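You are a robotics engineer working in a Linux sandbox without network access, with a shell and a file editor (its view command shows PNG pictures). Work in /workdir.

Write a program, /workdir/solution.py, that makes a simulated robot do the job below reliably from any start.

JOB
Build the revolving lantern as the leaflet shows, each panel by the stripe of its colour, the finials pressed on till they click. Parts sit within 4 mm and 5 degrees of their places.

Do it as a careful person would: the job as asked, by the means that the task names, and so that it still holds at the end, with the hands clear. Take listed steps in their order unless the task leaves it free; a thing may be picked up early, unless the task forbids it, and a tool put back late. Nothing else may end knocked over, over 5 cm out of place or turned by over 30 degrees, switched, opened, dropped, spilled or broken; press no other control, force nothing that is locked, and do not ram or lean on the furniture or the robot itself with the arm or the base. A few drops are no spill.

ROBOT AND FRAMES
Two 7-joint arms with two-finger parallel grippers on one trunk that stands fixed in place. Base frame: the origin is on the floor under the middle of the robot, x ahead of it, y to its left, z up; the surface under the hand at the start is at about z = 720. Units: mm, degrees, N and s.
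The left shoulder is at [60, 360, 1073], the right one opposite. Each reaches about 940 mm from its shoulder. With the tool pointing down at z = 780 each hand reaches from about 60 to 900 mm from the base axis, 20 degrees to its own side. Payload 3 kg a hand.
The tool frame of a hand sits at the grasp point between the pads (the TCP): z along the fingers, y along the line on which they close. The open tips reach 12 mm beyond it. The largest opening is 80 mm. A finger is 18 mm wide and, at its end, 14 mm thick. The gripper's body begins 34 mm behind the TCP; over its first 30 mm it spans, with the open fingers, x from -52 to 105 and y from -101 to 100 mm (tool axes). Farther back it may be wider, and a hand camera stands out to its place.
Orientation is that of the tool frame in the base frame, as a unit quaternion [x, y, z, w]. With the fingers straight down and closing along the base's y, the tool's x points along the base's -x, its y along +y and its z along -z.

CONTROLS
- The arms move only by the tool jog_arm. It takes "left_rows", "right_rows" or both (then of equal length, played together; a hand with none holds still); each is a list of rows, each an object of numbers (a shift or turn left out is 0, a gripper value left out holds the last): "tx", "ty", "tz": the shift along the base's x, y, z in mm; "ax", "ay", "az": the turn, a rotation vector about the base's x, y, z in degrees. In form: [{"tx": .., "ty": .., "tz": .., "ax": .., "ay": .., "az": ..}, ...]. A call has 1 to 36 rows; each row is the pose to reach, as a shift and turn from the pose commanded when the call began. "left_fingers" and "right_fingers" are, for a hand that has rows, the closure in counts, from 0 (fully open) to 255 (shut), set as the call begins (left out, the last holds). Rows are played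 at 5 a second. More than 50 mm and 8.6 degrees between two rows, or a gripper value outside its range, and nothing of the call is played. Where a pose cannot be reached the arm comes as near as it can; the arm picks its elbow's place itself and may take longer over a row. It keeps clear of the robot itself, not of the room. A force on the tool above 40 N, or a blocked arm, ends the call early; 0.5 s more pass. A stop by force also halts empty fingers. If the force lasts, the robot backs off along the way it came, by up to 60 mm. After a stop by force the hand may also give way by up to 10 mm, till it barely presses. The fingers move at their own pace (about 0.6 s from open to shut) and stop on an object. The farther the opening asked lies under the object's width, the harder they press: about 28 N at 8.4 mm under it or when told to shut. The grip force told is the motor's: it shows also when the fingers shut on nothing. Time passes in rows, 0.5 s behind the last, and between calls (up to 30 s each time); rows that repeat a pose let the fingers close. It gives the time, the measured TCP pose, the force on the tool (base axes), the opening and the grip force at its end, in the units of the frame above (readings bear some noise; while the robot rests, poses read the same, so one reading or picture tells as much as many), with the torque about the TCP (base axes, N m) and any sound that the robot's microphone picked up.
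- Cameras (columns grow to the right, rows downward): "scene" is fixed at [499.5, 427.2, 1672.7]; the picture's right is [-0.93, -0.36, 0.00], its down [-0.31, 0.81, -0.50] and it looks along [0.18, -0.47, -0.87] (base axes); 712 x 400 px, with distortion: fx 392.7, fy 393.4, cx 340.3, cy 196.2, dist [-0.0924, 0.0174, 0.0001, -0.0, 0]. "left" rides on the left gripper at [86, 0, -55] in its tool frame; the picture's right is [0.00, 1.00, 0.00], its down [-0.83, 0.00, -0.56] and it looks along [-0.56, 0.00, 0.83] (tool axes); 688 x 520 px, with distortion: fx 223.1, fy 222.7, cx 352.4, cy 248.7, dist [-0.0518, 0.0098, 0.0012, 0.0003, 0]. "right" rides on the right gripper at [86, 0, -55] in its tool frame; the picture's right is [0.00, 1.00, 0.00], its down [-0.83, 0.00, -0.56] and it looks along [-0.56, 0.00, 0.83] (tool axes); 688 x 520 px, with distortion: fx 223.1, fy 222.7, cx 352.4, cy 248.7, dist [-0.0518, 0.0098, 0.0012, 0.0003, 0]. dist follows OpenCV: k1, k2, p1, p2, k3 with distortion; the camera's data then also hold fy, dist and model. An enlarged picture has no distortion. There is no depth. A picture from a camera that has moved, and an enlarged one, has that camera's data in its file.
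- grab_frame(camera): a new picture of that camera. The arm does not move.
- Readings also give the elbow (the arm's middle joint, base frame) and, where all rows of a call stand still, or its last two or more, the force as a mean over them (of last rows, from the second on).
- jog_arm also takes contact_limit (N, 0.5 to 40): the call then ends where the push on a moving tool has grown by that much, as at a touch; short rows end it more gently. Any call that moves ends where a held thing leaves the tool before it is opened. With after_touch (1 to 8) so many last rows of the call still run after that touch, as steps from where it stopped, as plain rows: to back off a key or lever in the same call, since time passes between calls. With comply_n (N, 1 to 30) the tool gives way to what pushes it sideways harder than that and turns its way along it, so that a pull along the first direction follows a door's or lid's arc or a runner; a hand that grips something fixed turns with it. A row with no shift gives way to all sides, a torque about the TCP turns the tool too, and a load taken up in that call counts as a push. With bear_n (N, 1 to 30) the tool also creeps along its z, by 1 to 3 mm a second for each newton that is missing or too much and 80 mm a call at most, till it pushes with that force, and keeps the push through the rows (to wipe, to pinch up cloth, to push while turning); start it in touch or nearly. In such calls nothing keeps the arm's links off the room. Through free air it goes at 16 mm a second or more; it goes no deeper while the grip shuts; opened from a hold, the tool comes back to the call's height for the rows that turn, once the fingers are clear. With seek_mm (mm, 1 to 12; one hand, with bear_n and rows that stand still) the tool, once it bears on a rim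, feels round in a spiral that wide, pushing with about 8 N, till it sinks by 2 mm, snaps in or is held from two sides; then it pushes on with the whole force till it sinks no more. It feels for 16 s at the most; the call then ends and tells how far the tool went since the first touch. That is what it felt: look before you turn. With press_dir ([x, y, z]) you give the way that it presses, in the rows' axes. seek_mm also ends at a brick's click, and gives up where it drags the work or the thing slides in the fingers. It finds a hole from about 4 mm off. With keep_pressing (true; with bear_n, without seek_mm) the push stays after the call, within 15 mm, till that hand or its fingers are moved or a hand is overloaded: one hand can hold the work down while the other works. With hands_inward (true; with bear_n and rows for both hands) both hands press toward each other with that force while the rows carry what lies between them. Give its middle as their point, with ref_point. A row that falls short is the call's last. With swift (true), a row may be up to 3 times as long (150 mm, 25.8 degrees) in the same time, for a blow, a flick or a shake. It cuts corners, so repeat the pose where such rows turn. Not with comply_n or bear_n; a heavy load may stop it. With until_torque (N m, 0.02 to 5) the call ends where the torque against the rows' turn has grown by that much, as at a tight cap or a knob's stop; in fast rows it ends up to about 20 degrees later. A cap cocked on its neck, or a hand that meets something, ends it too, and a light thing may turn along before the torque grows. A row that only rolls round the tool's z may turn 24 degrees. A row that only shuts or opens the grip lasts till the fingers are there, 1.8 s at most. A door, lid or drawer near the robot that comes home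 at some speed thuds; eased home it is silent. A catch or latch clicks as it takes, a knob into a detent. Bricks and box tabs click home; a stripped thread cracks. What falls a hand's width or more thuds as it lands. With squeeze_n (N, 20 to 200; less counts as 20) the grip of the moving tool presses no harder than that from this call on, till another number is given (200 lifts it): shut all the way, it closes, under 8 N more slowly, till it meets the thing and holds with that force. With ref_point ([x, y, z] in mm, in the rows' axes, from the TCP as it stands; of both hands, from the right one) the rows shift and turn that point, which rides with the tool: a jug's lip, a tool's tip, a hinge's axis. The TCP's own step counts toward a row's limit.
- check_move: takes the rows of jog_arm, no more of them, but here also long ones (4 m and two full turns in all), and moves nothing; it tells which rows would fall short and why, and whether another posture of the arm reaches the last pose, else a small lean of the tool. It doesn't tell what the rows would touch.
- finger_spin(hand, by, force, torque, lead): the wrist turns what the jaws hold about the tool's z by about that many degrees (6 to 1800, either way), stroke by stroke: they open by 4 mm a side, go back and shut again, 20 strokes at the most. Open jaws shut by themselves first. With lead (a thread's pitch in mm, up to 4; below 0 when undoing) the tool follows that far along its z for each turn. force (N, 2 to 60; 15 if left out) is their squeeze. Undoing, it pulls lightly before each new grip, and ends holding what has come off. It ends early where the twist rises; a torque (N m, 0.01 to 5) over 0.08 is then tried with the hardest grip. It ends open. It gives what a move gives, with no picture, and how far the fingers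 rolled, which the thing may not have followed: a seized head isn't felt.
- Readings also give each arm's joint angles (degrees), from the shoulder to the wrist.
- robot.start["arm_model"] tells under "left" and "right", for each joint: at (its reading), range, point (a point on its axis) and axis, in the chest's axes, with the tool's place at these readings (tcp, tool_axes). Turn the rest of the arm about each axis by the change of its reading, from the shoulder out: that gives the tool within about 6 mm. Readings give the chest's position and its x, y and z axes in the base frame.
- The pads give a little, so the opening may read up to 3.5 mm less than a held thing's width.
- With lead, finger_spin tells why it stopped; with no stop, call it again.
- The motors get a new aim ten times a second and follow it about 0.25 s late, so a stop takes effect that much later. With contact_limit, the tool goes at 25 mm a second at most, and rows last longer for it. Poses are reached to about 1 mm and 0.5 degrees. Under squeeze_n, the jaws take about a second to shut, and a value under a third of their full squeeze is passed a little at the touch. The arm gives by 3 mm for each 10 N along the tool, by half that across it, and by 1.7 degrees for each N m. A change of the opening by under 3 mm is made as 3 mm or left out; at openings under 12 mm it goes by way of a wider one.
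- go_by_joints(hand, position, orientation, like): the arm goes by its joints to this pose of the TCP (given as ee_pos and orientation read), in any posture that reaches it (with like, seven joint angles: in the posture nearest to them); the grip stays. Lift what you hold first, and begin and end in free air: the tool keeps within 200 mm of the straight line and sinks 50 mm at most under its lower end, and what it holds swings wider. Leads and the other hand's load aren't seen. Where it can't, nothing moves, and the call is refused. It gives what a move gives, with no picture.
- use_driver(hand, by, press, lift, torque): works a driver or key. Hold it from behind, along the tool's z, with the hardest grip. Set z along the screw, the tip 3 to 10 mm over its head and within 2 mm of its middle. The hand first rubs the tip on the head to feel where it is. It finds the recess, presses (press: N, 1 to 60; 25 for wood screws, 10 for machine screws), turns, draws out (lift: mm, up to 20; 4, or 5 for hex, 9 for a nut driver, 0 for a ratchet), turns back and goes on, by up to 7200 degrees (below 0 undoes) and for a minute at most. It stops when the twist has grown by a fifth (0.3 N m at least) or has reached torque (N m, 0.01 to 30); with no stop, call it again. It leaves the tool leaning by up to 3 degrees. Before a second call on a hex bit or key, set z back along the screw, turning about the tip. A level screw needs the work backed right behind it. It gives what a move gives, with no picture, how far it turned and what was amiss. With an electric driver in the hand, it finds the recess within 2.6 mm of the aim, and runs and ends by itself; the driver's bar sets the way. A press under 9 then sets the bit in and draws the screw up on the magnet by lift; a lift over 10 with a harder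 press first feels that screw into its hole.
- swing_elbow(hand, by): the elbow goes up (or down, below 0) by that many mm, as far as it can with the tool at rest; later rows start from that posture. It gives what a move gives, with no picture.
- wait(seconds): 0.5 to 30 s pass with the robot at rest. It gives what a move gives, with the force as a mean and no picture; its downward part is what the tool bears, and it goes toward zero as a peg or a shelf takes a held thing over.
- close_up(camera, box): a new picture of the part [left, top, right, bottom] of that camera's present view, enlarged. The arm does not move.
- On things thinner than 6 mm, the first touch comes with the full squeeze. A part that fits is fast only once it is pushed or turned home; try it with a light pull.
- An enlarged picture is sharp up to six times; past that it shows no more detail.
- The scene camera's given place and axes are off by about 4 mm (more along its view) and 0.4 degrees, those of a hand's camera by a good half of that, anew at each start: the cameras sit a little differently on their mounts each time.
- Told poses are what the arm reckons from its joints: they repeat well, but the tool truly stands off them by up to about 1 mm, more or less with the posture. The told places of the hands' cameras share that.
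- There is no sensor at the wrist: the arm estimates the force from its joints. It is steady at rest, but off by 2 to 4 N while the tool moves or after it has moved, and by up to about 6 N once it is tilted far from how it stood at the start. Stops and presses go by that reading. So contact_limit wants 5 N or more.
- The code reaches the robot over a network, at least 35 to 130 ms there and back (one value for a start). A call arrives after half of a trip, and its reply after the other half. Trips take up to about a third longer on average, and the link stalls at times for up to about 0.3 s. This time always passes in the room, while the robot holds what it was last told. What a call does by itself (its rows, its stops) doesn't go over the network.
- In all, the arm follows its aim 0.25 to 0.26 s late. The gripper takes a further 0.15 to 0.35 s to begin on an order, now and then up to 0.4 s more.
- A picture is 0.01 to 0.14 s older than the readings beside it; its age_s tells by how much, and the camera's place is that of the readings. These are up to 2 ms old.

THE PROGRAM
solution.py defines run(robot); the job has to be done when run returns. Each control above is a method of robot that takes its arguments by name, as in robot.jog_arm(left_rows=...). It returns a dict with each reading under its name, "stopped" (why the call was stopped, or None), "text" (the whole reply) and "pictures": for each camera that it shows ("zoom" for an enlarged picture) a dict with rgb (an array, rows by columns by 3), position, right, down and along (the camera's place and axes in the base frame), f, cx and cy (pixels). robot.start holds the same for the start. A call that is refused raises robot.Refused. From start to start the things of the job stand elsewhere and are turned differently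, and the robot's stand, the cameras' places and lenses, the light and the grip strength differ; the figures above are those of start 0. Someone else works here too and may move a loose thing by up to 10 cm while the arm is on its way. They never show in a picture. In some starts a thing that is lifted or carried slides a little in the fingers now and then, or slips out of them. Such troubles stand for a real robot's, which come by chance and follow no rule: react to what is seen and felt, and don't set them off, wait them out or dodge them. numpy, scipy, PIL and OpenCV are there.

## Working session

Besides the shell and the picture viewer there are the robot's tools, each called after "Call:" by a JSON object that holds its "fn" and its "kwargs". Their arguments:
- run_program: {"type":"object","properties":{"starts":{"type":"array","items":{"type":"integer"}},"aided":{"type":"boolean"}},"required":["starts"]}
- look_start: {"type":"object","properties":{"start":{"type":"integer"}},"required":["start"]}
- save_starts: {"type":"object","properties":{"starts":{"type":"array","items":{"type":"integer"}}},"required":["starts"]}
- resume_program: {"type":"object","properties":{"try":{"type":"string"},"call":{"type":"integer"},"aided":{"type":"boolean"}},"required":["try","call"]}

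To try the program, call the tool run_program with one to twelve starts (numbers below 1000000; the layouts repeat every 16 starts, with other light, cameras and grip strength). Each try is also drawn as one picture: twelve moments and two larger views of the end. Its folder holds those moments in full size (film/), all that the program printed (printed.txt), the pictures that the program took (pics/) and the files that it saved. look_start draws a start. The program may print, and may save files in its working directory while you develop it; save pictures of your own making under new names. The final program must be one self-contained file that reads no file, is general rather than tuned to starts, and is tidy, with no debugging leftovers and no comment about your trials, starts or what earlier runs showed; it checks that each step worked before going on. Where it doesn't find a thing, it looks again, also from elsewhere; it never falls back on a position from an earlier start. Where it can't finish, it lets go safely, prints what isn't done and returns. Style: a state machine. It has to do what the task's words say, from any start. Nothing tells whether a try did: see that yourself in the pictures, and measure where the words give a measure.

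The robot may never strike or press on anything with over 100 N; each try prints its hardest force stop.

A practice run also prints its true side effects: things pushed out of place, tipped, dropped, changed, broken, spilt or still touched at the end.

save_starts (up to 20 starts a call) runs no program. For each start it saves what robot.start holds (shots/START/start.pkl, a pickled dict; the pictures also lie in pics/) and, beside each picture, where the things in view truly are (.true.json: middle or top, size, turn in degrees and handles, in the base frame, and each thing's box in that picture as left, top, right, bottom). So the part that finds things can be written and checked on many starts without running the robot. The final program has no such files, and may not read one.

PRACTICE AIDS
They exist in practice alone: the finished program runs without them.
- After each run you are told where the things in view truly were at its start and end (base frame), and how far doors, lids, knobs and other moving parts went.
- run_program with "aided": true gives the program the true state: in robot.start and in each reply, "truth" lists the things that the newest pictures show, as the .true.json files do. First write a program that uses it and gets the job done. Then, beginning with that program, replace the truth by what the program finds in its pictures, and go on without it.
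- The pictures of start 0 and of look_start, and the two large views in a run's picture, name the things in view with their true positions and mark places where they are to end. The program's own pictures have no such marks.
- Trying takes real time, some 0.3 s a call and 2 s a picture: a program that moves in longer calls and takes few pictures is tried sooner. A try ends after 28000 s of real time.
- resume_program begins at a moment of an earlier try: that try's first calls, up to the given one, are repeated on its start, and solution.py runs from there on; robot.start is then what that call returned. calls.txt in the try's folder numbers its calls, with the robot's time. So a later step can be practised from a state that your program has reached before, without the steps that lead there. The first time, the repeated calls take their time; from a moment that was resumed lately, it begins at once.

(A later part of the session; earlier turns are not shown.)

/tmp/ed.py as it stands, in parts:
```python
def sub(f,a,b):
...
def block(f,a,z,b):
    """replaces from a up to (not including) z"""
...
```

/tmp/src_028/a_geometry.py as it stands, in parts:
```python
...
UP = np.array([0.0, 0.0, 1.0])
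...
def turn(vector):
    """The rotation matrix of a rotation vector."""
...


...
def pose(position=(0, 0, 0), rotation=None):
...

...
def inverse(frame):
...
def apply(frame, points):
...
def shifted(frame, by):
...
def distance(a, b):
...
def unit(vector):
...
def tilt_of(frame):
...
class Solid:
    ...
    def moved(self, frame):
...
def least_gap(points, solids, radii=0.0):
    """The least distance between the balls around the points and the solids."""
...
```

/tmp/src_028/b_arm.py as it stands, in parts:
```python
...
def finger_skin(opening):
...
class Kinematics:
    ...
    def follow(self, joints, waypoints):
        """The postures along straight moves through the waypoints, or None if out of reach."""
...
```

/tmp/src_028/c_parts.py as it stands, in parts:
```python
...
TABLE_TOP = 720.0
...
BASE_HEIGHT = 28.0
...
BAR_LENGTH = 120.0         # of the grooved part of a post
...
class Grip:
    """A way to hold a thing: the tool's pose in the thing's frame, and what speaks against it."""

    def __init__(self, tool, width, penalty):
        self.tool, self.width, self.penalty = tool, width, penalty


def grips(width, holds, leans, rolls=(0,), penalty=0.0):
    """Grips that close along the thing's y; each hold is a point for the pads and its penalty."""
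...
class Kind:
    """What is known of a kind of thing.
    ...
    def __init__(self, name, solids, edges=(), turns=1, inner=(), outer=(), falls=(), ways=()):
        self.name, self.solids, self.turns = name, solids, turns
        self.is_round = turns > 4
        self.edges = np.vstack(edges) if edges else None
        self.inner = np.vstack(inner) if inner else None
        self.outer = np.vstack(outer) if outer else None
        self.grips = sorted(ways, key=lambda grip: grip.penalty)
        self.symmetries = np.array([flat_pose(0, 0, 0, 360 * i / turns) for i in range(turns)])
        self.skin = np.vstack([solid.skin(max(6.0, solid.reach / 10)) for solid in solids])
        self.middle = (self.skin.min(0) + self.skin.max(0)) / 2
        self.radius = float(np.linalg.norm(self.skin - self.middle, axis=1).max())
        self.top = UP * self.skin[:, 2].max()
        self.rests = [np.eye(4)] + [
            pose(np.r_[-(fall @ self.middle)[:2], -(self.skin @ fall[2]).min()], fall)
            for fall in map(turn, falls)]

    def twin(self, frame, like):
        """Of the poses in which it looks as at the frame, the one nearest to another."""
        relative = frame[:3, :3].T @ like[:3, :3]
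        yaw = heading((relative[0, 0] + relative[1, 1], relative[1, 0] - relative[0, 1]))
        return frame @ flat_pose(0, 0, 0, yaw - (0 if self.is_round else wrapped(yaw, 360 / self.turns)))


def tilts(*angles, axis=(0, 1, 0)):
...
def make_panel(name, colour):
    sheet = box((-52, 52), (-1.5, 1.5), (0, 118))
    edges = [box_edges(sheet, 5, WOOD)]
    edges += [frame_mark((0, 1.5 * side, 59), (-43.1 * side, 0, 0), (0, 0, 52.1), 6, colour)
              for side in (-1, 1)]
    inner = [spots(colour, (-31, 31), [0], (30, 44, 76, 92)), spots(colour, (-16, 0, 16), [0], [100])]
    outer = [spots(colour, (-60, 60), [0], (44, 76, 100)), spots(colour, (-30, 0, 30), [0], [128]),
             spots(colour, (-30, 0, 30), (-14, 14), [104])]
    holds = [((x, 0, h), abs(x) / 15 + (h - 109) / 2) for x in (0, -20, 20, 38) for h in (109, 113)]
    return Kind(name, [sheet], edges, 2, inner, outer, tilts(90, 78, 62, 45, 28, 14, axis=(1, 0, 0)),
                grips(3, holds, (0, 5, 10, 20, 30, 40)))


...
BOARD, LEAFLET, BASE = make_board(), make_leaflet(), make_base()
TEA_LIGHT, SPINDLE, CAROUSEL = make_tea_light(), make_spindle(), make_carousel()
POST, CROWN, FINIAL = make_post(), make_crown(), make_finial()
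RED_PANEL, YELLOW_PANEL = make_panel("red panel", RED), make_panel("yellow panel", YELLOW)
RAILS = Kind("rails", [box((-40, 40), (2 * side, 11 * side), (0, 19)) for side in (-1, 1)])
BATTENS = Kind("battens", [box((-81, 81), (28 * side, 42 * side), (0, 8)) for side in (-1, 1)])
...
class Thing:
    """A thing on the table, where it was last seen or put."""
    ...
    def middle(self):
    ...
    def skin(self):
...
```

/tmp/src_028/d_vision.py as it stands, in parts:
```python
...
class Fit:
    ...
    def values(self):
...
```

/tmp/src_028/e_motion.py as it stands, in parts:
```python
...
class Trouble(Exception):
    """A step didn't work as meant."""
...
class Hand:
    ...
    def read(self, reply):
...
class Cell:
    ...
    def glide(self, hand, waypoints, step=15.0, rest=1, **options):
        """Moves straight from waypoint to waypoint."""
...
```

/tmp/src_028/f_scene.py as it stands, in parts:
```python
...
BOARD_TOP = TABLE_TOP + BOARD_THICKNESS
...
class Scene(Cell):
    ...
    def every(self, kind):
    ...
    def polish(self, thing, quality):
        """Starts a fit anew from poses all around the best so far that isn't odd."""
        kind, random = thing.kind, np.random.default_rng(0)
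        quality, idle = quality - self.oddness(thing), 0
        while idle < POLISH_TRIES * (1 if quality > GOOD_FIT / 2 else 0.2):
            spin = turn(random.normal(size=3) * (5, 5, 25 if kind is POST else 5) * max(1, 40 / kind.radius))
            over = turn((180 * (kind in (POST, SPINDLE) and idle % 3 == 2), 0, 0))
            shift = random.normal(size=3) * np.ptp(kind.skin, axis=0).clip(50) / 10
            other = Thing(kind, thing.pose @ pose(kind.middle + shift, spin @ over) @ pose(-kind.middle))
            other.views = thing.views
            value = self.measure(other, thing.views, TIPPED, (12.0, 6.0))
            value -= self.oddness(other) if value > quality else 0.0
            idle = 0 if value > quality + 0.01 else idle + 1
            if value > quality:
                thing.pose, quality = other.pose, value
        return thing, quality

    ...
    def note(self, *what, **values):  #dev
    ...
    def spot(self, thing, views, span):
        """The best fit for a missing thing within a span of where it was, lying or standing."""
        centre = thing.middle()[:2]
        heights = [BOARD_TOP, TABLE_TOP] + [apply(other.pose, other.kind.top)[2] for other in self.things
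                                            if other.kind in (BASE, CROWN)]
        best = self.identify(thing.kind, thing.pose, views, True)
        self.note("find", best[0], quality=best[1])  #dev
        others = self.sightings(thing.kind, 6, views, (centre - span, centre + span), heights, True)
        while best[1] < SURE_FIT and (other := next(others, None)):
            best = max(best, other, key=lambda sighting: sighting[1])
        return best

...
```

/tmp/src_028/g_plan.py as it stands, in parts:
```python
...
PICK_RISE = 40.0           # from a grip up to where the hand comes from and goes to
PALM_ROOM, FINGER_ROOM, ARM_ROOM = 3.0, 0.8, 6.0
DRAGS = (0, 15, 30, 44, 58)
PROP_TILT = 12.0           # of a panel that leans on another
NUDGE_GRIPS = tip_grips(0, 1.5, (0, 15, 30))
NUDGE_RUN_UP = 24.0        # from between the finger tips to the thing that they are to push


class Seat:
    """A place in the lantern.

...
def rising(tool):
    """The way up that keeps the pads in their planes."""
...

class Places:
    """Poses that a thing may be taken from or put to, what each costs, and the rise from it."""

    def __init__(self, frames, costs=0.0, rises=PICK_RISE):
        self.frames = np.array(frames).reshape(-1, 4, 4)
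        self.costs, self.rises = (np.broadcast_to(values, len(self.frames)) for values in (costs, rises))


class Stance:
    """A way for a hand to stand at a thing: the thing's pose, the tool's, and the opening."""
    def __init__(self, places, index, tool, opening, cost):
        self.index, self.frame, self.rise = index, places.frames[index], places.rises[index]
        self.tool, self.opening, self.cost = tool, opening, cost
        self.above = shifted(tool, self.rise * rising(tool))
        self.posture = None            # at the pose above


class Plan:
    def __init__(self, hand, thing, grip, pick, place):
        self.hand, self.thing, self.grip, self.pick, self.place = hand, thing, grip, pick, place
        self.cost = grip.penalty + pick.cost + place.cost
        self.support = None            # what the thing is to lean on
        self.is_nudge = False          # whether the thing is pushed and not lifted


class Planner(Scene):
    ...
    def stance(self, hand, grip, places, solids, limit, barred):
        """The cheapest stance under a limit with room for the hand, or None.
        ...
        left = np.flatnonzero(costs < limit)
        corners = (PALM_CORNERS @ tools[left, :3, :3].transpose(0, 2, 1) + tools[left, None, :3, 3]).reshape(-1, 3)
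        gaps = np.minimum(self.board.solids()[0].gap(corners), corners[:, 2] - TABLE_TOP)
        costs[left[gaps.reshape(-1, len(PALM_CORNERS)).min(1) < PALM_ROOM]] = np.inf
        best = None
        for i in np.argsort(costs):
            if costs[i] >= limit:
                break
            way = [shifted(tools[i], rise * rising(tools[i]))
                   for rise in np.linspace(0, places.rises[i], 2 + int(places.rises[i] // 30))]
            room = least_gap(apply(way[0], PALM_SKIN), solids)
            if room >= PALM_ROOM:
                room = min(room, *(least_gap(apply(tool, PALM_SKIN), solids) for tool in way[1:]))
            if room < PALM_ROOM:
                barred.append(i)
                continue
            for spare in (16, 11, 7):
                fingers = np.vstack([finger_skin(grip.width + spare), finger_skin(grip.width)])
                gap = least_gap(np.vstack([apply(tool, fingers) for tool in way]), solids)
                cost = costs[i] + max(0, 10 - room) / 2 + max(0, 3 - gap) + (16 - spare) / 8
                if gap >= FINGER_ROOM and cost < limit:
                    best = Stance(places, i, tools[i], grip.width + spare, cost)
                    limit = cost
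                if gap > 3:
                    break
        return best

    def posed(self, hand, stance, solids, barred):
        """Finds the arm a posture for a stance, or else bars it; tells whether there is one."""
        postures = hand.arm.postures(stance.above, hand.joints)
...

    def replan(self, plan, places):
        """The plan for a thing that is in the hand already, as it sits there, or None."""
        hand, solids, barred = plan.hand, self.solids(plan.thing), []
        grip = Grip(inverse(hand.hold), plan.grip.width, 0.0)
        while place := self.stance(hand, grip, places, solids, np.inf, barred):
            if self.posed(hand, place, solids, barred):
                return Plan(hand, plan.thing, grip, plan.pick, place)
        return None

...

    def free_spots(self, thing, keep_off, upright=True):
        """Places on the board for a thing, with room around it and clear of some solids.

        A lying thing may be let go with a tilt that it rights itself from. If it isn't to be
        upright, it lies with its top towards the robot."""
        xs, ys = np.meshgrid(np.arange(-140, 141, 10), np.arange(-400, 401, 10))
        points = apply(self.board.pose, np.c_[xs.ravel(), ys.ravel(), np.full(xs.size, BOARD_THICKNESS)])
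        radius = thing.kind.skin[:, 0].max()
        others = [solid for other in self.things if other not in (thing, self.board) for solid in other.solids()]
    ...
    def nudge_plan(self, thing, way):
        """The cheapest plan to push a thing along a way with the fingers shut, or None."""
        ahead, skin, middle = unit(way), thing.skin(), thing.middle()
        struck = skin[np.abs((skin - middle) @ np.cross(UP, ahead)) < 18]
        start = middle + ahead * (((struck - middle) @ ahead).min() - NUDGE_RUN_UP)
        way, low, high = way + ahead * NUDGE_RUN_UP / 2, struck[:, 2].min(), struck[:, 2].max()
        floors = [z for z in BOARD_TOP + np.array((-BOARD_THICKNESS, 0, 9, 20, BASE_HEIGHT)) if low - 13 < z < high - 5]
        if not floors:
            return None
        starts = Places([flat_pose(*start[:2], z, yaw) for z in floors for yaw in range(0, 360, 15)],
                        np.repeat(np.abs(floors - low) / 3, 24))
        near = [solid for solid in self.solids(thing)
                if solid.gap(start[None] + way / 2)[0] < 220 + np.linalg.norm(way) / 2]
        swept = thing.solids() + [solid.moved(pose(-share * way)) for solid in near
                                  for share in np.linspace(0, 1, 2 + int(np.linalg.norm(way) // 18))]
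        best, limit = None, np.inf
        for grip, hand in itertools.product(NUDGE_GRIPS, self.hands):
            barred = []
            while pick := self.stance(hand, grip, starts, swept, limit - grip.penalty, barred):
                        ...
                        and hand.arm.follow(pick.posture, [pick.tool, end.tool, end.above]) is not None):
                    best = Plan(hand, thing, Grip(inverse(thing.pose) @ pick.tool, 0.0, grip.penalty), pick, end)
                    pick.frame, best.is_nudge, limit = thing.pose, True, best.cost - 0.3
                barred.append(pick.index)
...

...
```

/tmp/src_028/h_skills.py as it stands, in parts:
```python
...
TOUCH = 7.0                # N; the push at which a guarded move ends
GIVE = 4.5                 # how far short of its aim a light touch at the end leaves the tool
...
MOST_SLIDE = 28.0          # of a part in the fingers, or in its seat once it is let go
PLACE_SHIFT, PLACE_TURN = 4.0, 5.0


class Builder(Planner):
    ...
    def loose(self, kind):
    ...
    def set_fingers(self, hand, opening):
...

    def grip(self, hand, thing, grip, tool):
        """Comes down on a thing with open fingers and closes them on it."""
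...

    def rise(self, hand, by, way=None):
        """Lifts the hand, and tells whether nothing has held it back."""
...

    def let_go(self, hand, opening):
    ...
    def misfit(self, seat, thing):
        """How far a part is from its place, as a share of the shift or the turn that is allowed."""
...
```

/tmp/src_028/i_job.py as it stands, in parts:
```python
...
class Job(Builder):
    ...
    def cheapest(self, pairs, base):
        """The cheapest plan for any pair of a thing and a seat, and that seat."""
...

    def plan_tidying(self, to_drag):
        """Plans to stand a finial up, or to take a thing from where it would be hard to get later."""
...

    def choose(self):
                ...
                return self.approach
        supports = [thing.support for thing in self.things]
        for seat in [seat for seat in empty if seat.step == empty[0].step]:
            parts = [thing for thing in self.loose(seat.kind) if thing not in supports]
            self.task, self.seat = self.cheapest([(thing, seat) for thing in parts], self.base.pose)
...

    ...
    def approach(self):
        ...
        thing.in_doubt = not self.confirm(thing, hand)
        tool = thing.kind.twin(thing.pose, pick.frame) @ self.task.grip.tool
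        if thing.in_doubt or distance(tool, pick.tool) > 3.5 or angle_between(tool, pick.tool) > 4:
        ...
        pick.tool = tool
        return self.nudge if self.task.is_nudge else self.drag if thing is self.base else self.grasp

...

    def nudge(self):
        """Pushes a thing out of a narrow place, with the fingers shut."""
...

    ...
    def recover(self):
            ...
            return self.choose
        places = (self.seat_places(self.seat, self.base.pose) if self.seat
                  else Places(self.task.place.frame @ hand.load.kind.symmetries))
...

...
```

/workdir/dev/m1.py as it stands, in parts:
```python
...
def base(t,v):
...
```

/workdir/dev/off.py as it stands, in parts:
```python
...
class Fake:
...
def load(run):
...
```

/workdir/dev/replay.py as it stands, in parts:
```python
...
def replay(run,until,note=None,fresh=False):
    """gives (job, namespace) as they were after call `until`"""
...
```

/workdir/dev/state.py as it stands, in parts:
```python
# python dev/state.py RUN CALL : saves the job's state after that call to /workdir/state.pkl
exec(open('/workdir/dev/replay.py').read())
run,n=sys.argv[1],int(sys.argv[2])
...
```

View /workdir/m0.jpg

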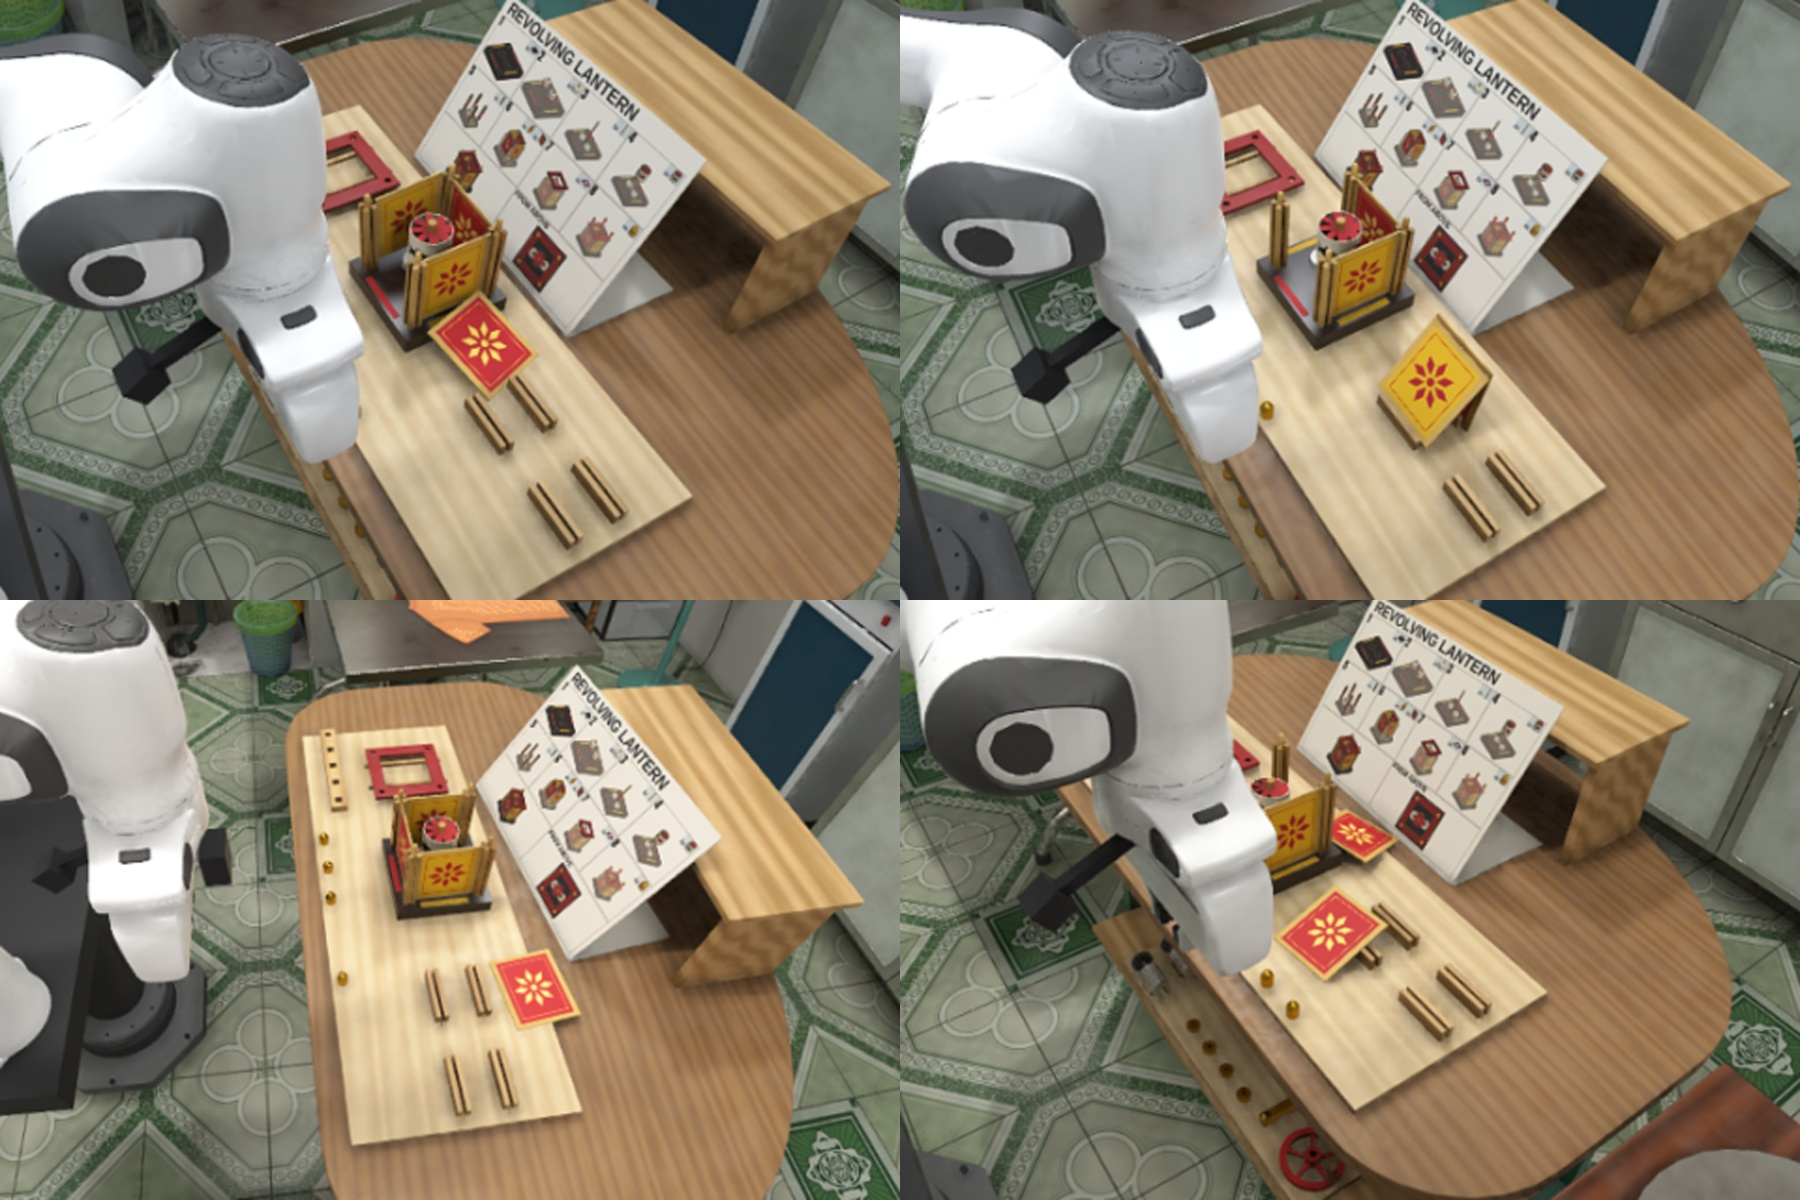

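```bash
cd /workdir; cp -r src /tmp/src_033; sed -n 130,206p src/a_geometry.py; grep -n "def try_from" -A22 src/d_vision.py; grep -n "def start_over" -A20 src/d_vision.py; grep -n "def candidates" -A40 src/d_vision.py
```

```text
    def hides(self, eye, points, grown=0.0):
        """Which of the points lie behind this solid as seen from the eye."""
        start = (eye - self.frame[:3, 3]) @ self.frame[:3, :3]
        way = (points - eye) @ self.frame[:3, :3]
        way = np.where(np.abs(way) < 1e-9, 1e-9, way)
        half = self.half + grown
        one, other = (-half - start) / way, (half - start) / way
        enter, leave = np.minimum(one, other).max(1), np.maximum(one, other).min(1)
        if self.is_round:
            square = (way[:, :2] ** 2).sum(1)
            middle = -(way[:, :2] @ start[:2]) / square
            spread = middle ** 2 - (start[:2] @ start[:2] - half[0] ** 2) / square
            spread = np.sqrt(np.maximum(spread, 0))
            enter, leave = np.maximum(enter, middle - spread), np.minimum(leave, middle + spread)
        return (enter < leave) & (enter < 1) & (leave > 0)

    def outline(self, grown):
        """Points whose convex hull is the solid, grown by a margin."""
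        across = (circle(12) if self.is_round
                  else np.array([(x, y, 0) for x in (-1, 0, 1) for y in (-1, 0, 1)]))
        points = np.vstack([across + z * UP for z in (-1, 0, 1)])
        return apply(self.frame, points * (self.half + grown))

    def skin(self, spacing):
        """Points on the surface, at most the spacing apart."""
        def ticks(half):
            return np.linspace(-half, half, math.ceil(2 * half / spacing) + 1)

        if self.is_round:
            radius = self.half[0]
            rings = [(radius, z) for z in ticks(self.half[2])]
            rings += [(r, side * self.half[2]) for side in (-1, 1)
                      for r in np.arange(radius - spacing, 0, -spacing)]
            points = [r * circle(max(6, math.ceil(6.3 * r / spacing))) + z * UP for r, z in rings]
            return apply(self.frame, np.vstack(points))
        grid = np.stack(np.meshgrid(*[ticks(half) for half in self.half]), -1).reshape(-1, 3)
        return apply(self.frame, grid[(np.abs(grid) > self.half - 1e-6).any(1)])


def box(x, y, z):
    """A box from the ranges that it spans."""
    spans = np.array([x, y, z], float)
    return Solid(pose(spans.mean(1)), np.abs(spans[:, 1] - spans[:, 0]) / 2)


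def cylinder(radius, z):
    return Solid(pose((0, 0, (z[0] + z[1]) / 2)), (radius, radius, abs(z[1] - z[0]) / 2), True)


def least_gap(points, solids, radii=0.0):
    """The least distance between the balls around the points and the solids."""
    low, high = points.min(0), points.max(0)
    margin, least = np.max(radii) + 40.0, 40.0
    for solid in solids:
        middle = solid.frame[:3, 3]
        extent = np.abs(solid.frame[:3, :3]) @ solid.half + margin
        if (middle + extent > low).all() and (middle - extent < high).all():
            least = min(least, float((solid.gap(points) - radii).min()))
    return least


def hidden(eye, points, solids, grown=0.0):
    """Which of the points some solid hides from the eye."""
    result = np.zeros(len(points), bool)
    if not len(points):
        return result
    middle = points.mean(0)
    way, spread = middle - eye, float(np.linalg.norm(points - middle, axis=1).max())
    for solid in solids:
        offset = solid.frame[:3, 3] - eye
        share = min(max(offset @ way / (way @ way), 0.0), 1.0)
        if np.linalg.norm(offset - share * way) < solid.reach + spread + 2:
            result |= solid.hides(eye, points, grown)
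    return result


245:    def try_from(self, freedom, thing, frames, gain):
246-        """Fits a thing anew from other poses, and keeps the best if its quality gains so much."""
247-        def outcome(handicap=0.0):
248-            return self.quality(thing) - handicap, self.starts[thing], self.values()
249-
250-        def adopt_best(outcomes):
251-            _, self.starts[thing], values = max(outcomes, key=lambda entry: entry[0])
252-            self.adopt(values)
253-
254-        before, trials = outcome(), []
255-        for frame in frames:
256-            freedom.value = np.zeros(6)
257-            self.update()
258-            self.starts[thing] = self.starts[thing] @ inverse(thing.pose) @ frame
259-            self.update()
260-            self.search(freedom, 3.0, [thing])
261-            trials.append(outcome())
262-        if trials:
263-            adopt_best(trials)
264-            self.refine()
265-            self.tried = self.quality(thing) - before[0]  #dev
266-            adopt_best([before, outcome(gain)])
267-
268:    def start_over(self, freedom, thing, spread):
269-        """Seeks a clearly better fit of a thing with a wider spread, and gives the quality."""
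270-        random, freedom.spread = np.random.default_rng(0), np.array(spread, float)
271-        quality, values, gain = self.quality(thing), self.values(), 0.1
272-        for count in range(30):
273-            freedom.value = freedom.value * (count % 2) + random.normal(size=6) * spread / (1 + count % 2)
274-            self.update()
275-            for reach in (14.0, 6.0):
276-                self.search(freedom, reach, [thing])
277-            self.refine()
278-            if self.quality(thing) > quality + gain:
279-                quality, values, gain = self.quality(thing), self.values(), 0.0
280-            self.adopt(values)
281-        return quality
282-
283-    def quality(self, thing, views=None):
284-        """How well the thing's edges agree with the views: from 0 to 1."""
285-        traces = self.traces(1.0, [thing], views)
286-        seen = sum(trace.visible for trace in traces)
287-        return sum(trace.visible * trace.agreement() for trace in traces) / (seen + 0.05)
288-
334:    def candidates(self, kind, rests, heights, count):
335-        """The likeliest poses of a kind in one of its rests, best first, with their scores."""
336-        frames = []
337-        for rest, height in itertools.product(rests, heights):
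338-            period = 360 / kind.turns if tilt_of(rest) < 1 else 360
339-            stride = np.clip(400 / kind.radius, 3, 45)
340-            frames += [flat_pose(0, 0, height, yaw) @ rest for yaw in np.arange(0, period, stride)]
341-        self.prepare([(int(row[3]), 4 * round(apply(frame, row[:3])[2] / 4)) for frame in frames
342-                      for row in np.vstack([kind.inner, kind.outer])])
343-        best, which = np.zeros(self.shape, np.float32), np.zeros(self.shape, int)
344-        for i, frame in enumerate(frames):
345-            score = self.shown(kind.inner, frame) - 0.8 * self.shown(kind.outer, frame)
346-            which[score > best] = i
347-            best = np.maximum(best, score)
348-        found = []
349-        while len(found) < count and best.max() > 0.15:
350-            cell = np.unravel_index(best.argmax(), self.shape)
351-            place = np.r_[self.low + GRID_STEP * np.array(cell), 0]
352-            found.append((shifted(frames[which[cell]], place), float(best[cell])))
353-            cv2.circle(best, (int(cell[1]), int(cell[0])), round(14 / GRID_STEP), 0, -1)
354-        return found
355-
356-
```

```bash
cd /workdir; cat > /tmp/e1.py <<'E'
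exec(open('/workdir/dev/ed.py').read())
sub('c_parts.py','''    """A way to hold a thing: the tool's pose in the thing's frame, and what speaks against it."""

    def __init__(self, tool, width, penalty):
        self.tool, self.width, self.penalty = tool, width, penalty
''','''    """A way to hold a thing: the tool's pose in the thing's frame, and what speaks against it.

    The fingers come to it wider open than the thing is by one of the spares."""

    def __init__(self, tool, width, penalty, spares=(16, 11, 7)):
        self.tool, self.width, self.penalty, self.spares = tool, width, penalty, spares
''')
sub('c_parts.py','''        self.top = UP * self.skin[:, 2].max()
''','''        self.top = UP * self.skin[:, 2].max()
        self.upside_down = None        # the turn onto its head, if that leaves it the same
''')
sub('c_parts.py','''        relative = frame[:3, :3].T @ like[:3, :3]
''','''        if self.upside_down is not None and frame[:3, 2] @ like[:3, 2] < 0:
            frame = frame @ self.upside_down
        relative = frame[:3, :3].T @ like[:3, :3]
''')
sub('c_parts.py','''    return Kind(name, [sheet], edges, 2, inner, outer, tilts(90, 78, 62, 45, 28, 14, axis=(1, 0, 0)),
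                grips(3, holds, (0, 5, 10, 20, 30, 40)))
''','''    kind = Kind(name, [sheet], edges, 2, inner, outer, tilts(90, 78, 62, 45, 28, 14, axis=(1, 0, 0)),
                grips(3, holds, (0, 5, 10, 20, 30, 40)))
    kind.upside_down = pose(kind.top, turn((180, 0, 0)))
    return kind


def panel_rim(frame, span, places, leans):
    """An edge of a panel: a frame whose z points off it, the span to the other edge, and its grips."""
    holds = [((x, 0, depth), cost + (depth + 9) / 2) for x, cost in places for depth in (-9, -6, -3)]
    return frame, span, [Grip(frame @ grip.tool, 3, grip.penalty + 4 * ((frame @ grip.tool)[2, 0] < -0.7))
                         for grip in grips(3, holds, leans)]
''')
sub('c_parts.py','''RAILS = Kind("rails"''','''PANEL_RIMS = [panel_rim(pose(RED_PANEL.top), 118, [(x, abs(x) / 15) for x in (0, -22, 22, -42, 42)], (0, 15, 30)),
              panel_rim(pose((-52, 0, 59), turn((0, -90, 0))), 104, [(x, 2) for x in (5, 20, 35, 48)],
                        (-10, -25, -40, -55))]
RAILS = Kind("rails"''')

sub('g_plan.py','''NUDGE_RUN_UP = 24.0        # from between the finger tips to the thing that they are to push
''','''NUDGE_RUN_UP = 24.0        # from between the finger tips to the thing that they are to push
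TIPPINGS = ((50, 72), (61, 52), (70, 48))       # slopes to which a panel is tipped up, and openings for it
TIPPING_RUN_UP = 5.0       # from the finger to the edge that it is to get under
TIPPING_DEEPER = 7.0       # how much farther over the edge the fingers go once it is raised
''')
sub('g_plan.py','''    """Poses that a thing may be taken from or put to, what each costs, and the rise from it."""

    def __init__(self, frames, costs=0.0, rises=PICK_RISE):
        self.frames = np.array(frames).reshape(-1, 4, 4)
''','''def backing(tool):
    """The way back along the fingers, and a little up."""
    return unit(0.15 * UP - tool[:3, 2])


class Places:
    """Poses that a thing may be taken from or put to, what each costs, and the rise from it."""

    def __init__(self, frames, costs=0.0, rises=PICK_RISE, way_out=rising):
        self.frames, self.way_out = np.array(frames).reshape(-1, 4, 4), way_out
''')
sub('g_plan.py','''class Places:
def backing''','''def backing''')
sub('g_plan.py','''        self.above = shifted(tool, self.rise * rising(tool))
''','''        self.way_out = places.way_out(tool)
        self.above = shifted(tool, self.rise * self.way_out)
''')
sub('g_plan.py','''        self.is_nudge = False          # whether the thing is pushed and not lifted
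''','''        self.is_nudge = False          # whether the thing is pushed and not lifted
        self.arc = []                  # the shifts of the open hand that tip the thing up
''')
sub('g_plan.py','''            way = [shifted(tools[i], rise * rising(tools[i]))
''','''            way = [shifted(tools[i], rise * places.way_out(tools[i]))
''')
sub('g_plan.py','''            for spare in (16, 11, 7):
''','''            barred.append(i)
            for spare in grip.spares:
''')
sub('g_plan.py','''            if room < PALM_ROOM:
                barred.append(i)
                continue
            barred.append(i)
            for spare in grip.spares:
                fingers = np.vstack([finger_skin(grip.width + spare), finger_skin(grip.width)])
                gap = least_gap(np.vstack([apply(tool, fingers) for tool in way]), solids)
''','''            widest_gap = -np.inf
            for spare in grip.spares if room >= PALM_ROOM else ():
                fingers = np.vstack([finger_skin(grip.width + spare), finger_skin(grip.width)])
                gap = least_gap(np.vstack([apply(tool, fingers) for tool in way]), solids)
                widest_gap = max(widest_gap, gap)
''')
sub('g_plan.py','''                if gap > 3:
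                    break
        return best
''','''                if gap > 3:
                    break
            if widest_gap < FINGER_ROOM:
                barred.append(i)
        return best
''')
block('g_plan.py','    def replan(self','    def free_spots','''    def posed_stance(self, hand, grip, places, solids):
        """The cheapest stance for which the arm has a posture, or None."""
        barred = []
        while stance := self.stance(hand, grip, places, solids, np.inf, barred):
            if self.posed(hand, stance, solids, barred):
                return stance
        return None

    def replan(self, plan, places):
        """The plan for a thing that is in the hand already, as it sits there, or None."""
        grip = Grip(inverse(plan.hand.hold), plan.grip.width, 0.0)
        place = self.posed_stance(plan.hand, grip, places, self.solids(plan.thing))
        return place and Plan(plan.hand, plan.thing, grip, plan.pick, place)

    def rim_holds(self, panel):
        """Ways to come at a fallen panel's edges: as it lies, or with a finger under a raised one.

        Each is the panel's pose as the grips count it, the grips, the pose from which they put
        the tool, the jaws, the arc that tips the panel up, and the solids in the hand's way."""
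        solids = [solid for solid in self.solids(panel) if solid.gap(panel.middle()[None])[0] < 400]
        for (edge, span, ways), half_turn, over in itertools.product(
                PANEL_RIMS, panel.kind.symmetries, (np.eye(4), panel.kind.upside_down)):
            frame = panel.pose @ half_turn @ over
            yield frame, ways, frame, Grip(np.eye(4), 3, 0.0), [], solids
            rim = frame @ edge
            upper, inward = np.sign(rim[2, 1]), -unit(rim[:3, 2] * (1, 1, 0))
            slope = math.degrees(math.atan2(rim[2, 2], abs(rim[2, 1])))
            for steepness, opening in TIPPINGS if slope > -8 and abs(rim[2, 0]) < 0.45 else ():
                swings = [turn((upper * (slope - steepness) * share, 0, 0)) for share in (0, 0.3, 0.6, 0.92, 1)]
                under = (shifted(rim, -TIPPING_RUN_UP * inward) @ pose((0, -1.5 * upper, 0), swings[-1])
                         @ pose((0, upper * opening / 2, TIPPING_DEEPER)))
                arc = [(TIPPING_RUN_UP + 2) * inward + span * rim[:3, :3] @ (swing @ UP - UP) for swing in swings[:-1]]
                arc.append(arc[-1] - TIPPING_DEEPER * under[:3, 2])
                swept = solids + panel.solids() + [solid.moved(pose(-shift)) for solid in solids for shift in arc]
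                if steepness > slope + 8:
                    yield frame, ways, under @ inverse(edge), Grip(np.eye(4), opening, 0.0, (0,)), arc, swept

    def rim_plan(self, panel, places):
        """The cheapest plan to take a fallen panel by any edge and bring it to one of the places."""
        best, limit, ends = None, np.inf, {}
        for (frame, ways, start, jaws, arc, solids), hand in itertools.product(self.rim_holds(panel), self.hands):
            extra = 3 + (90 - tilt_of(start) % 90) / 8 if arc else 0
            starts = Places([start @ grip.tool for grip in ways], [grip.penalty + extra for grip in ways],
                            way_out=backing)
            barred = []
            while pick := self.stance(hand, jaws, starts, solids, limit, barred):
                grip, path = ways[pick.index], [pick.tool] + [shifted(pick.tool, shift) for shift in arc]
                if (hand, grip) not in ends:
                    ends[hand, grip] = self.posed_stance(hand, grip, places, self.solids(panel))
                place = ends[hand, grip]
                if (place and pick.cost + place.cost < limit and self.posed(hand, pick, solids, barred)
                        and hand.arm.follow(pick.posture, path) is not None):
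                    best = Plan(hand, panel, grip, pick, place)
                    pick.frame, best.arc, limit = frame, arc, pick.cost + place.cost - 0.3
                barred.append(pick.index)
        return best

    def seat_places(self, seat, base, most_short=20):
        """Where a part may be let go in its seat; a panel may slide the last of the way by itself."""
        shorts = np.arange(0.0, most_short + 1 if seat.kind in PANELS else 1, 10)
        frames = [shifted(base @ seat.local, short * UP) @ seat.kind.symmetries for short in shorts]
        shorts = shorts.repeat(seat.kind.turns)
        return Places(frames, np.minimum(shorts / 4, 4 + shorts / 20), seat.depth + seat.hover - shorts)

''')
sub('g_plan.py',"best = Plan(hand, thing, Grip(inverse(thing.pose) @ pick.tool, 0.0, grip.penalty), pick, end)","best = Plan(hand, thing, grip, pick, end)")
sub('g_plan.py',"PROP_TILT = 12.0 ","LONGEST_SLIDE = 90         # of a panel down its grooves, if the hand can't go all the way with it\nPROP_TILT = 12.0 ")

block('h_skills.py','    def grip(self','    def rise(self','''    def reach(self, hand, thing, pick):
        """Comes down on a thing with open fingers."""
        self.glide(hand, [shifted(pick.tool, 14 * pick.way_out), pick.tool], step=8.0, contact_limit=TOUCH + 1)
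        if distance(hand.pose, pick.tool) > GIVE:
            raise Trouble(f"the fingers met something on the way to a {thing.kind.name}")

    def grip(self, hand, thing, grip):
        """Closes the fingers on a thing; what has touched it may not stay as it is."""
        opening = hand.opening
        self.set_fingers(hand, 0.0)
        self.note("grip", thing, width=hand.opening)  #dev
        if not max(0.5, grip.width - 6) < hand.opening < grip.width + 2:
            self.set_fingers(hand, opening)
            raise Trouble(f"the fingers didn't close on a {thing.kind.name}")
        for other in (other for kind in PANELS for other in self.loose(kind) if other is not thing):
            other.in_doubt |= tilt_of(other.pose) > FALLEN and least_gap(other.skin(), thing.solids()) < 3
        hand.load, hand.hold, hand.grip_width = thing, inverse(grip.tool), hand.opening
        thing.views, thing.support, thing.sunk, thing.is_aside = [], None, 0.0, False

''')
sub('h_skills.py',"PLACE_SHIFT, PLACE_TURN = 4.0, 5.0\n","FALLEN = 7.0               # the tilt from which a panel no longer stands by itself\nPLACE_SHIFT, PLACE_TURN = 4.0, 5.0\n")

sub('i_job.py','''    def plan_tidying(self, to_drag):''','''    def plan_rescue(self, seats):
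        """Plans to bring a panel that lies or leans to one of the seats."""
        pairs = [(panel, seat) for seat in seats if seat.kind in PANELS
                 for panel in self.loose(seat.kind) if tilt_of(panel.pose) > FALLEN]
        self.task, self.seat = self.cheapest(pairs, self.base.pose)
        for panel, seat in [] if self.task else pairs:
            plan = self.rim_plan(panel, self.seat_places(seat, self.base.pose, LONGEST_SLIDE))
            if plan and (not self.task or plan.cost < self.task.cost):
                self.task, self.seat = plan, seat
        return bool(self.task)

    def plan_tidying(self, to_drag):''')
sub('i_job.py','''        supports = [thing.support for thing in self.things]
        for seat in [seat for seat in empty if seat.step == empty[0].step]:
''','''        supports, due = [thing.support for thing in self.things], [seat for seat in empty if seat.step == empty[0].step]
        if self.plan_rescue(due):
            return self.approach
        for seat in due:
''')
sub('i_job.py',"tool = thing.kind.twin(thing.pose, pick.frame) @ self.task.grip.tool","tool = thing.kind.twin(thing.pose, pick.frame) @ inverse(pick.frame) @ pick.tool")
block('i_job.py','        return self.nudge if self.task.is_nudge','    def nudge(self','''        if thing is self.base or self.task.is_nudge:
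            return self.drag if thing is self.base else self.nudge
        self.reach(hand, thing, pick)
        return self.tip_up if self.task.arc else self.grasp

    def tip_up(self):
        """Lifts a panel's edge on a finger till the panel slopes as the pads do."""
        task, hand = self.task, self.task.hand
        way = [shifted(task.pick.tool, shift) for shift in task.arc]
        self.glide(hand, way, step=4.0, contact_limit=2 * TOUCH)
        if distance(hand.pose, way[-1]) > GIVE:
            raise Trouble("the fingers met something while they tipped a panel up")
        task.pick = Stance(Places(way[-1] @ inverse(task.grip.tool)), 0, way[-1], task.pick.opening, 0.0)
        return self.grasp

    def grasp(self):
        task = self.task
        self.grip(task.hand, task.thing, task.grip)
        if not self.rise(task.hand, task.pick.rise, task.pick.way_out):
            self.let_go(task.hand, task.pick.opening)
            raise Trouble(f"a {task.thing.kind.name} doesn't come free")
        return self.carry

''')
sub('i_job.py',"places = (self.seat_places(self.seat, self.base.pose) if self.seat","places = (self.seat_places(self.seat, self.base.pose, LONGEST_SLIDE) if self.seat")
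sub('f_scene.py',"            over = turn((180 * (kind in (POST, SPINDLE) and idle % 3 == 2), 0, 0))\n","            over = turn(np.array((180 * (kind in (POST, SPINDLE)), 90 * (kind in PANELS), 0)) * (idle % 3 == 2))\n")
sub('f_scene.py','''        heights = [BOARD_TOP, TABLE_TOP] + [apply(other.pose, other.kind.top)[2] for other in self.things
                                            if other.kind in (BASE, CROWN)]
''','''        heights = [BOARD_TOP, TABLE_TOP] + [apply(other.pose, other.kind.top)[2] for other in self.things
                                            if other.kind in (BASE, CROWN)]
        heights += [BOARD_TOP + height for height in (RAILS.top[2], BASE_HEIGHT + BAR_LENGTH) if thing.kind in PANELS]
''')
E
python /tmp/e1.py; cat > dev/rp.py <<'E'
# offline test of the rescue plans on recorded poses of fallen panels
exec(open('/workdir/dev/off.py').read())
def job_from(state):
    st=pickle.load(open(state,'rb'));job=Job(Fake(st['start']));K={k.name:k for k in list(globals().values()) if isinstance(k,Kind)}
    job.things=T=[Thing(K[n],p) for n,p,_ in st['things']]
    for seat,i in zip(job.seats,st['seats']):seat.thing=None if i is None else T[i]
    job.base,job.board=job.every(BASE)[0],job.every(BOARD)[0];job.origin,job.site=st['origin'],st['site']
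    return job
def show(job,label):
    t=time.time();due=[s for s in job.seats if s.step==6 and not s.thing];ok=job.plan_rescue(due);B=job.origin[:3,3]
    if not ok:print(label,'NONE %.0fs'%(time.time()-t));return
    p=job.task;print(label,p.hand.name,'c%.1f'%p.cost,'arc' if p.arc else 'direct','open',p.pick.opening,'hold',p.grip.tool[:3,3],p.grip.tool[:3,2]*10,'tcp',p.pick.tool[:3,3]-B,'z',p.pick.tool[:3,2]*10,'to',p.place.frame[:3,3]-B,'%.0fs'%(time.time()-t))
E
cat > /tmp/t1.py <<'E'
exec(open('/workdir/dev/replay.py').read())
out={}
for run,n in (('028_start76',422),('027_start101',52),('027_start102',48),('027_start103',49),('027_start104',48),('027_start105',50),('027_start106',50),('027_start107',48))[int(sys.argv[1])::2]:
    job,G=replay(run,n);B=job.origin[:3,3]
    out[run]=[(t.kind.name,G['shifted'](t.pose,-B)) for t in job.things if 'panel' in t.kind.name]
pickle.dump(out,open('/tmp/fallen%s.pkl'%sys.argv[1],'wb'))
E
python /tmp/t1.py 0 & python /tmp/t1.py 1 & wait
cat > /tmp/t2.py <<'E'
exec(open('/workdir/dev/rp.py').read())
D={**pickle.load(open('/tmp/fallen0.pkl','rb')),**pickle.load(open('/tmp/fallen1.pkl','rb'))}
for run in sorted(D):
    job=job_from('/workdir/states/028_start76_320.pkl');B=job.origin[:3,3]
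    job.things=[t for t in job.things if t.kind not in PANELS]+[Thing(RED_PANEL if 'red' in n else YELLOW_PANEL,shifted(p,B)) for n,p in D[run]]
    for seat in job.seats:
        if seat.step==6:seat.thing=next((p for p in job.loose(seat.kind) if job.misfit(seat,p)<1),None)
    f=[t for t in job.things if t.kind in PANELS and tilt_of(t.pose)>7]
    show(job,'%s %s %.0f'%(run,f[0].middle()-B,tilt_of(f[0].pose)))
E
python /tmp/t2.py
```

```text
027_start101 [  -6.2 -173.    51.4] 28 NONE 1s
027_start102 [-13.6 -63.3  29.8] 90 right c36.6 arc open 72 hold [-46.    0.  107.5] [ 9.8  0.  -1.7] tcp [ -40.2 -113.9   52.2] z [ 6.2  2.2 -7.5] to [ 0.3 58.6 78.4] 92s
027_start103 [   0.5 -212.5   53.5] 26 NONE 0s
027_start104 [   7.9 -193.8   56.3] 17 right c12.1 direct open 19 hold [ 37.7   0.  112. ] [  0.9   0.  -10. ] tcp [  26.1 -157.4  107. ] z [-2.8  1.1 -9.5] to [ 0.3 58.6 38.4] 3s
027_start105 [-25.3 -51.   29.8] 90 right c45.5 arc open 72 hold [-51.7   0.  108.3] [ 9.1  0.  -4.2] tcp [-70.7 -89.9  56.4] z [ 6.7  2.6 -6.9] to [  0.4 -57.4  78.4] 106s
027_start106 [  -5.1 -133.1    1.2] 90 NONE 9s
027_start107 [-11.3 -84.4  28.8] 101 right c31.3 arc open 72 hold [-49.    0.   64.5] [ 9.8  0.  -1.7] tcp [-40.5 -96.6  49.6] z [ 5.8  2.5 -7.7] to [  0.3  58.6 118.4] 65s
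028_start76 [-11.5 -82.5  56.3] 18 NONE 3s
```

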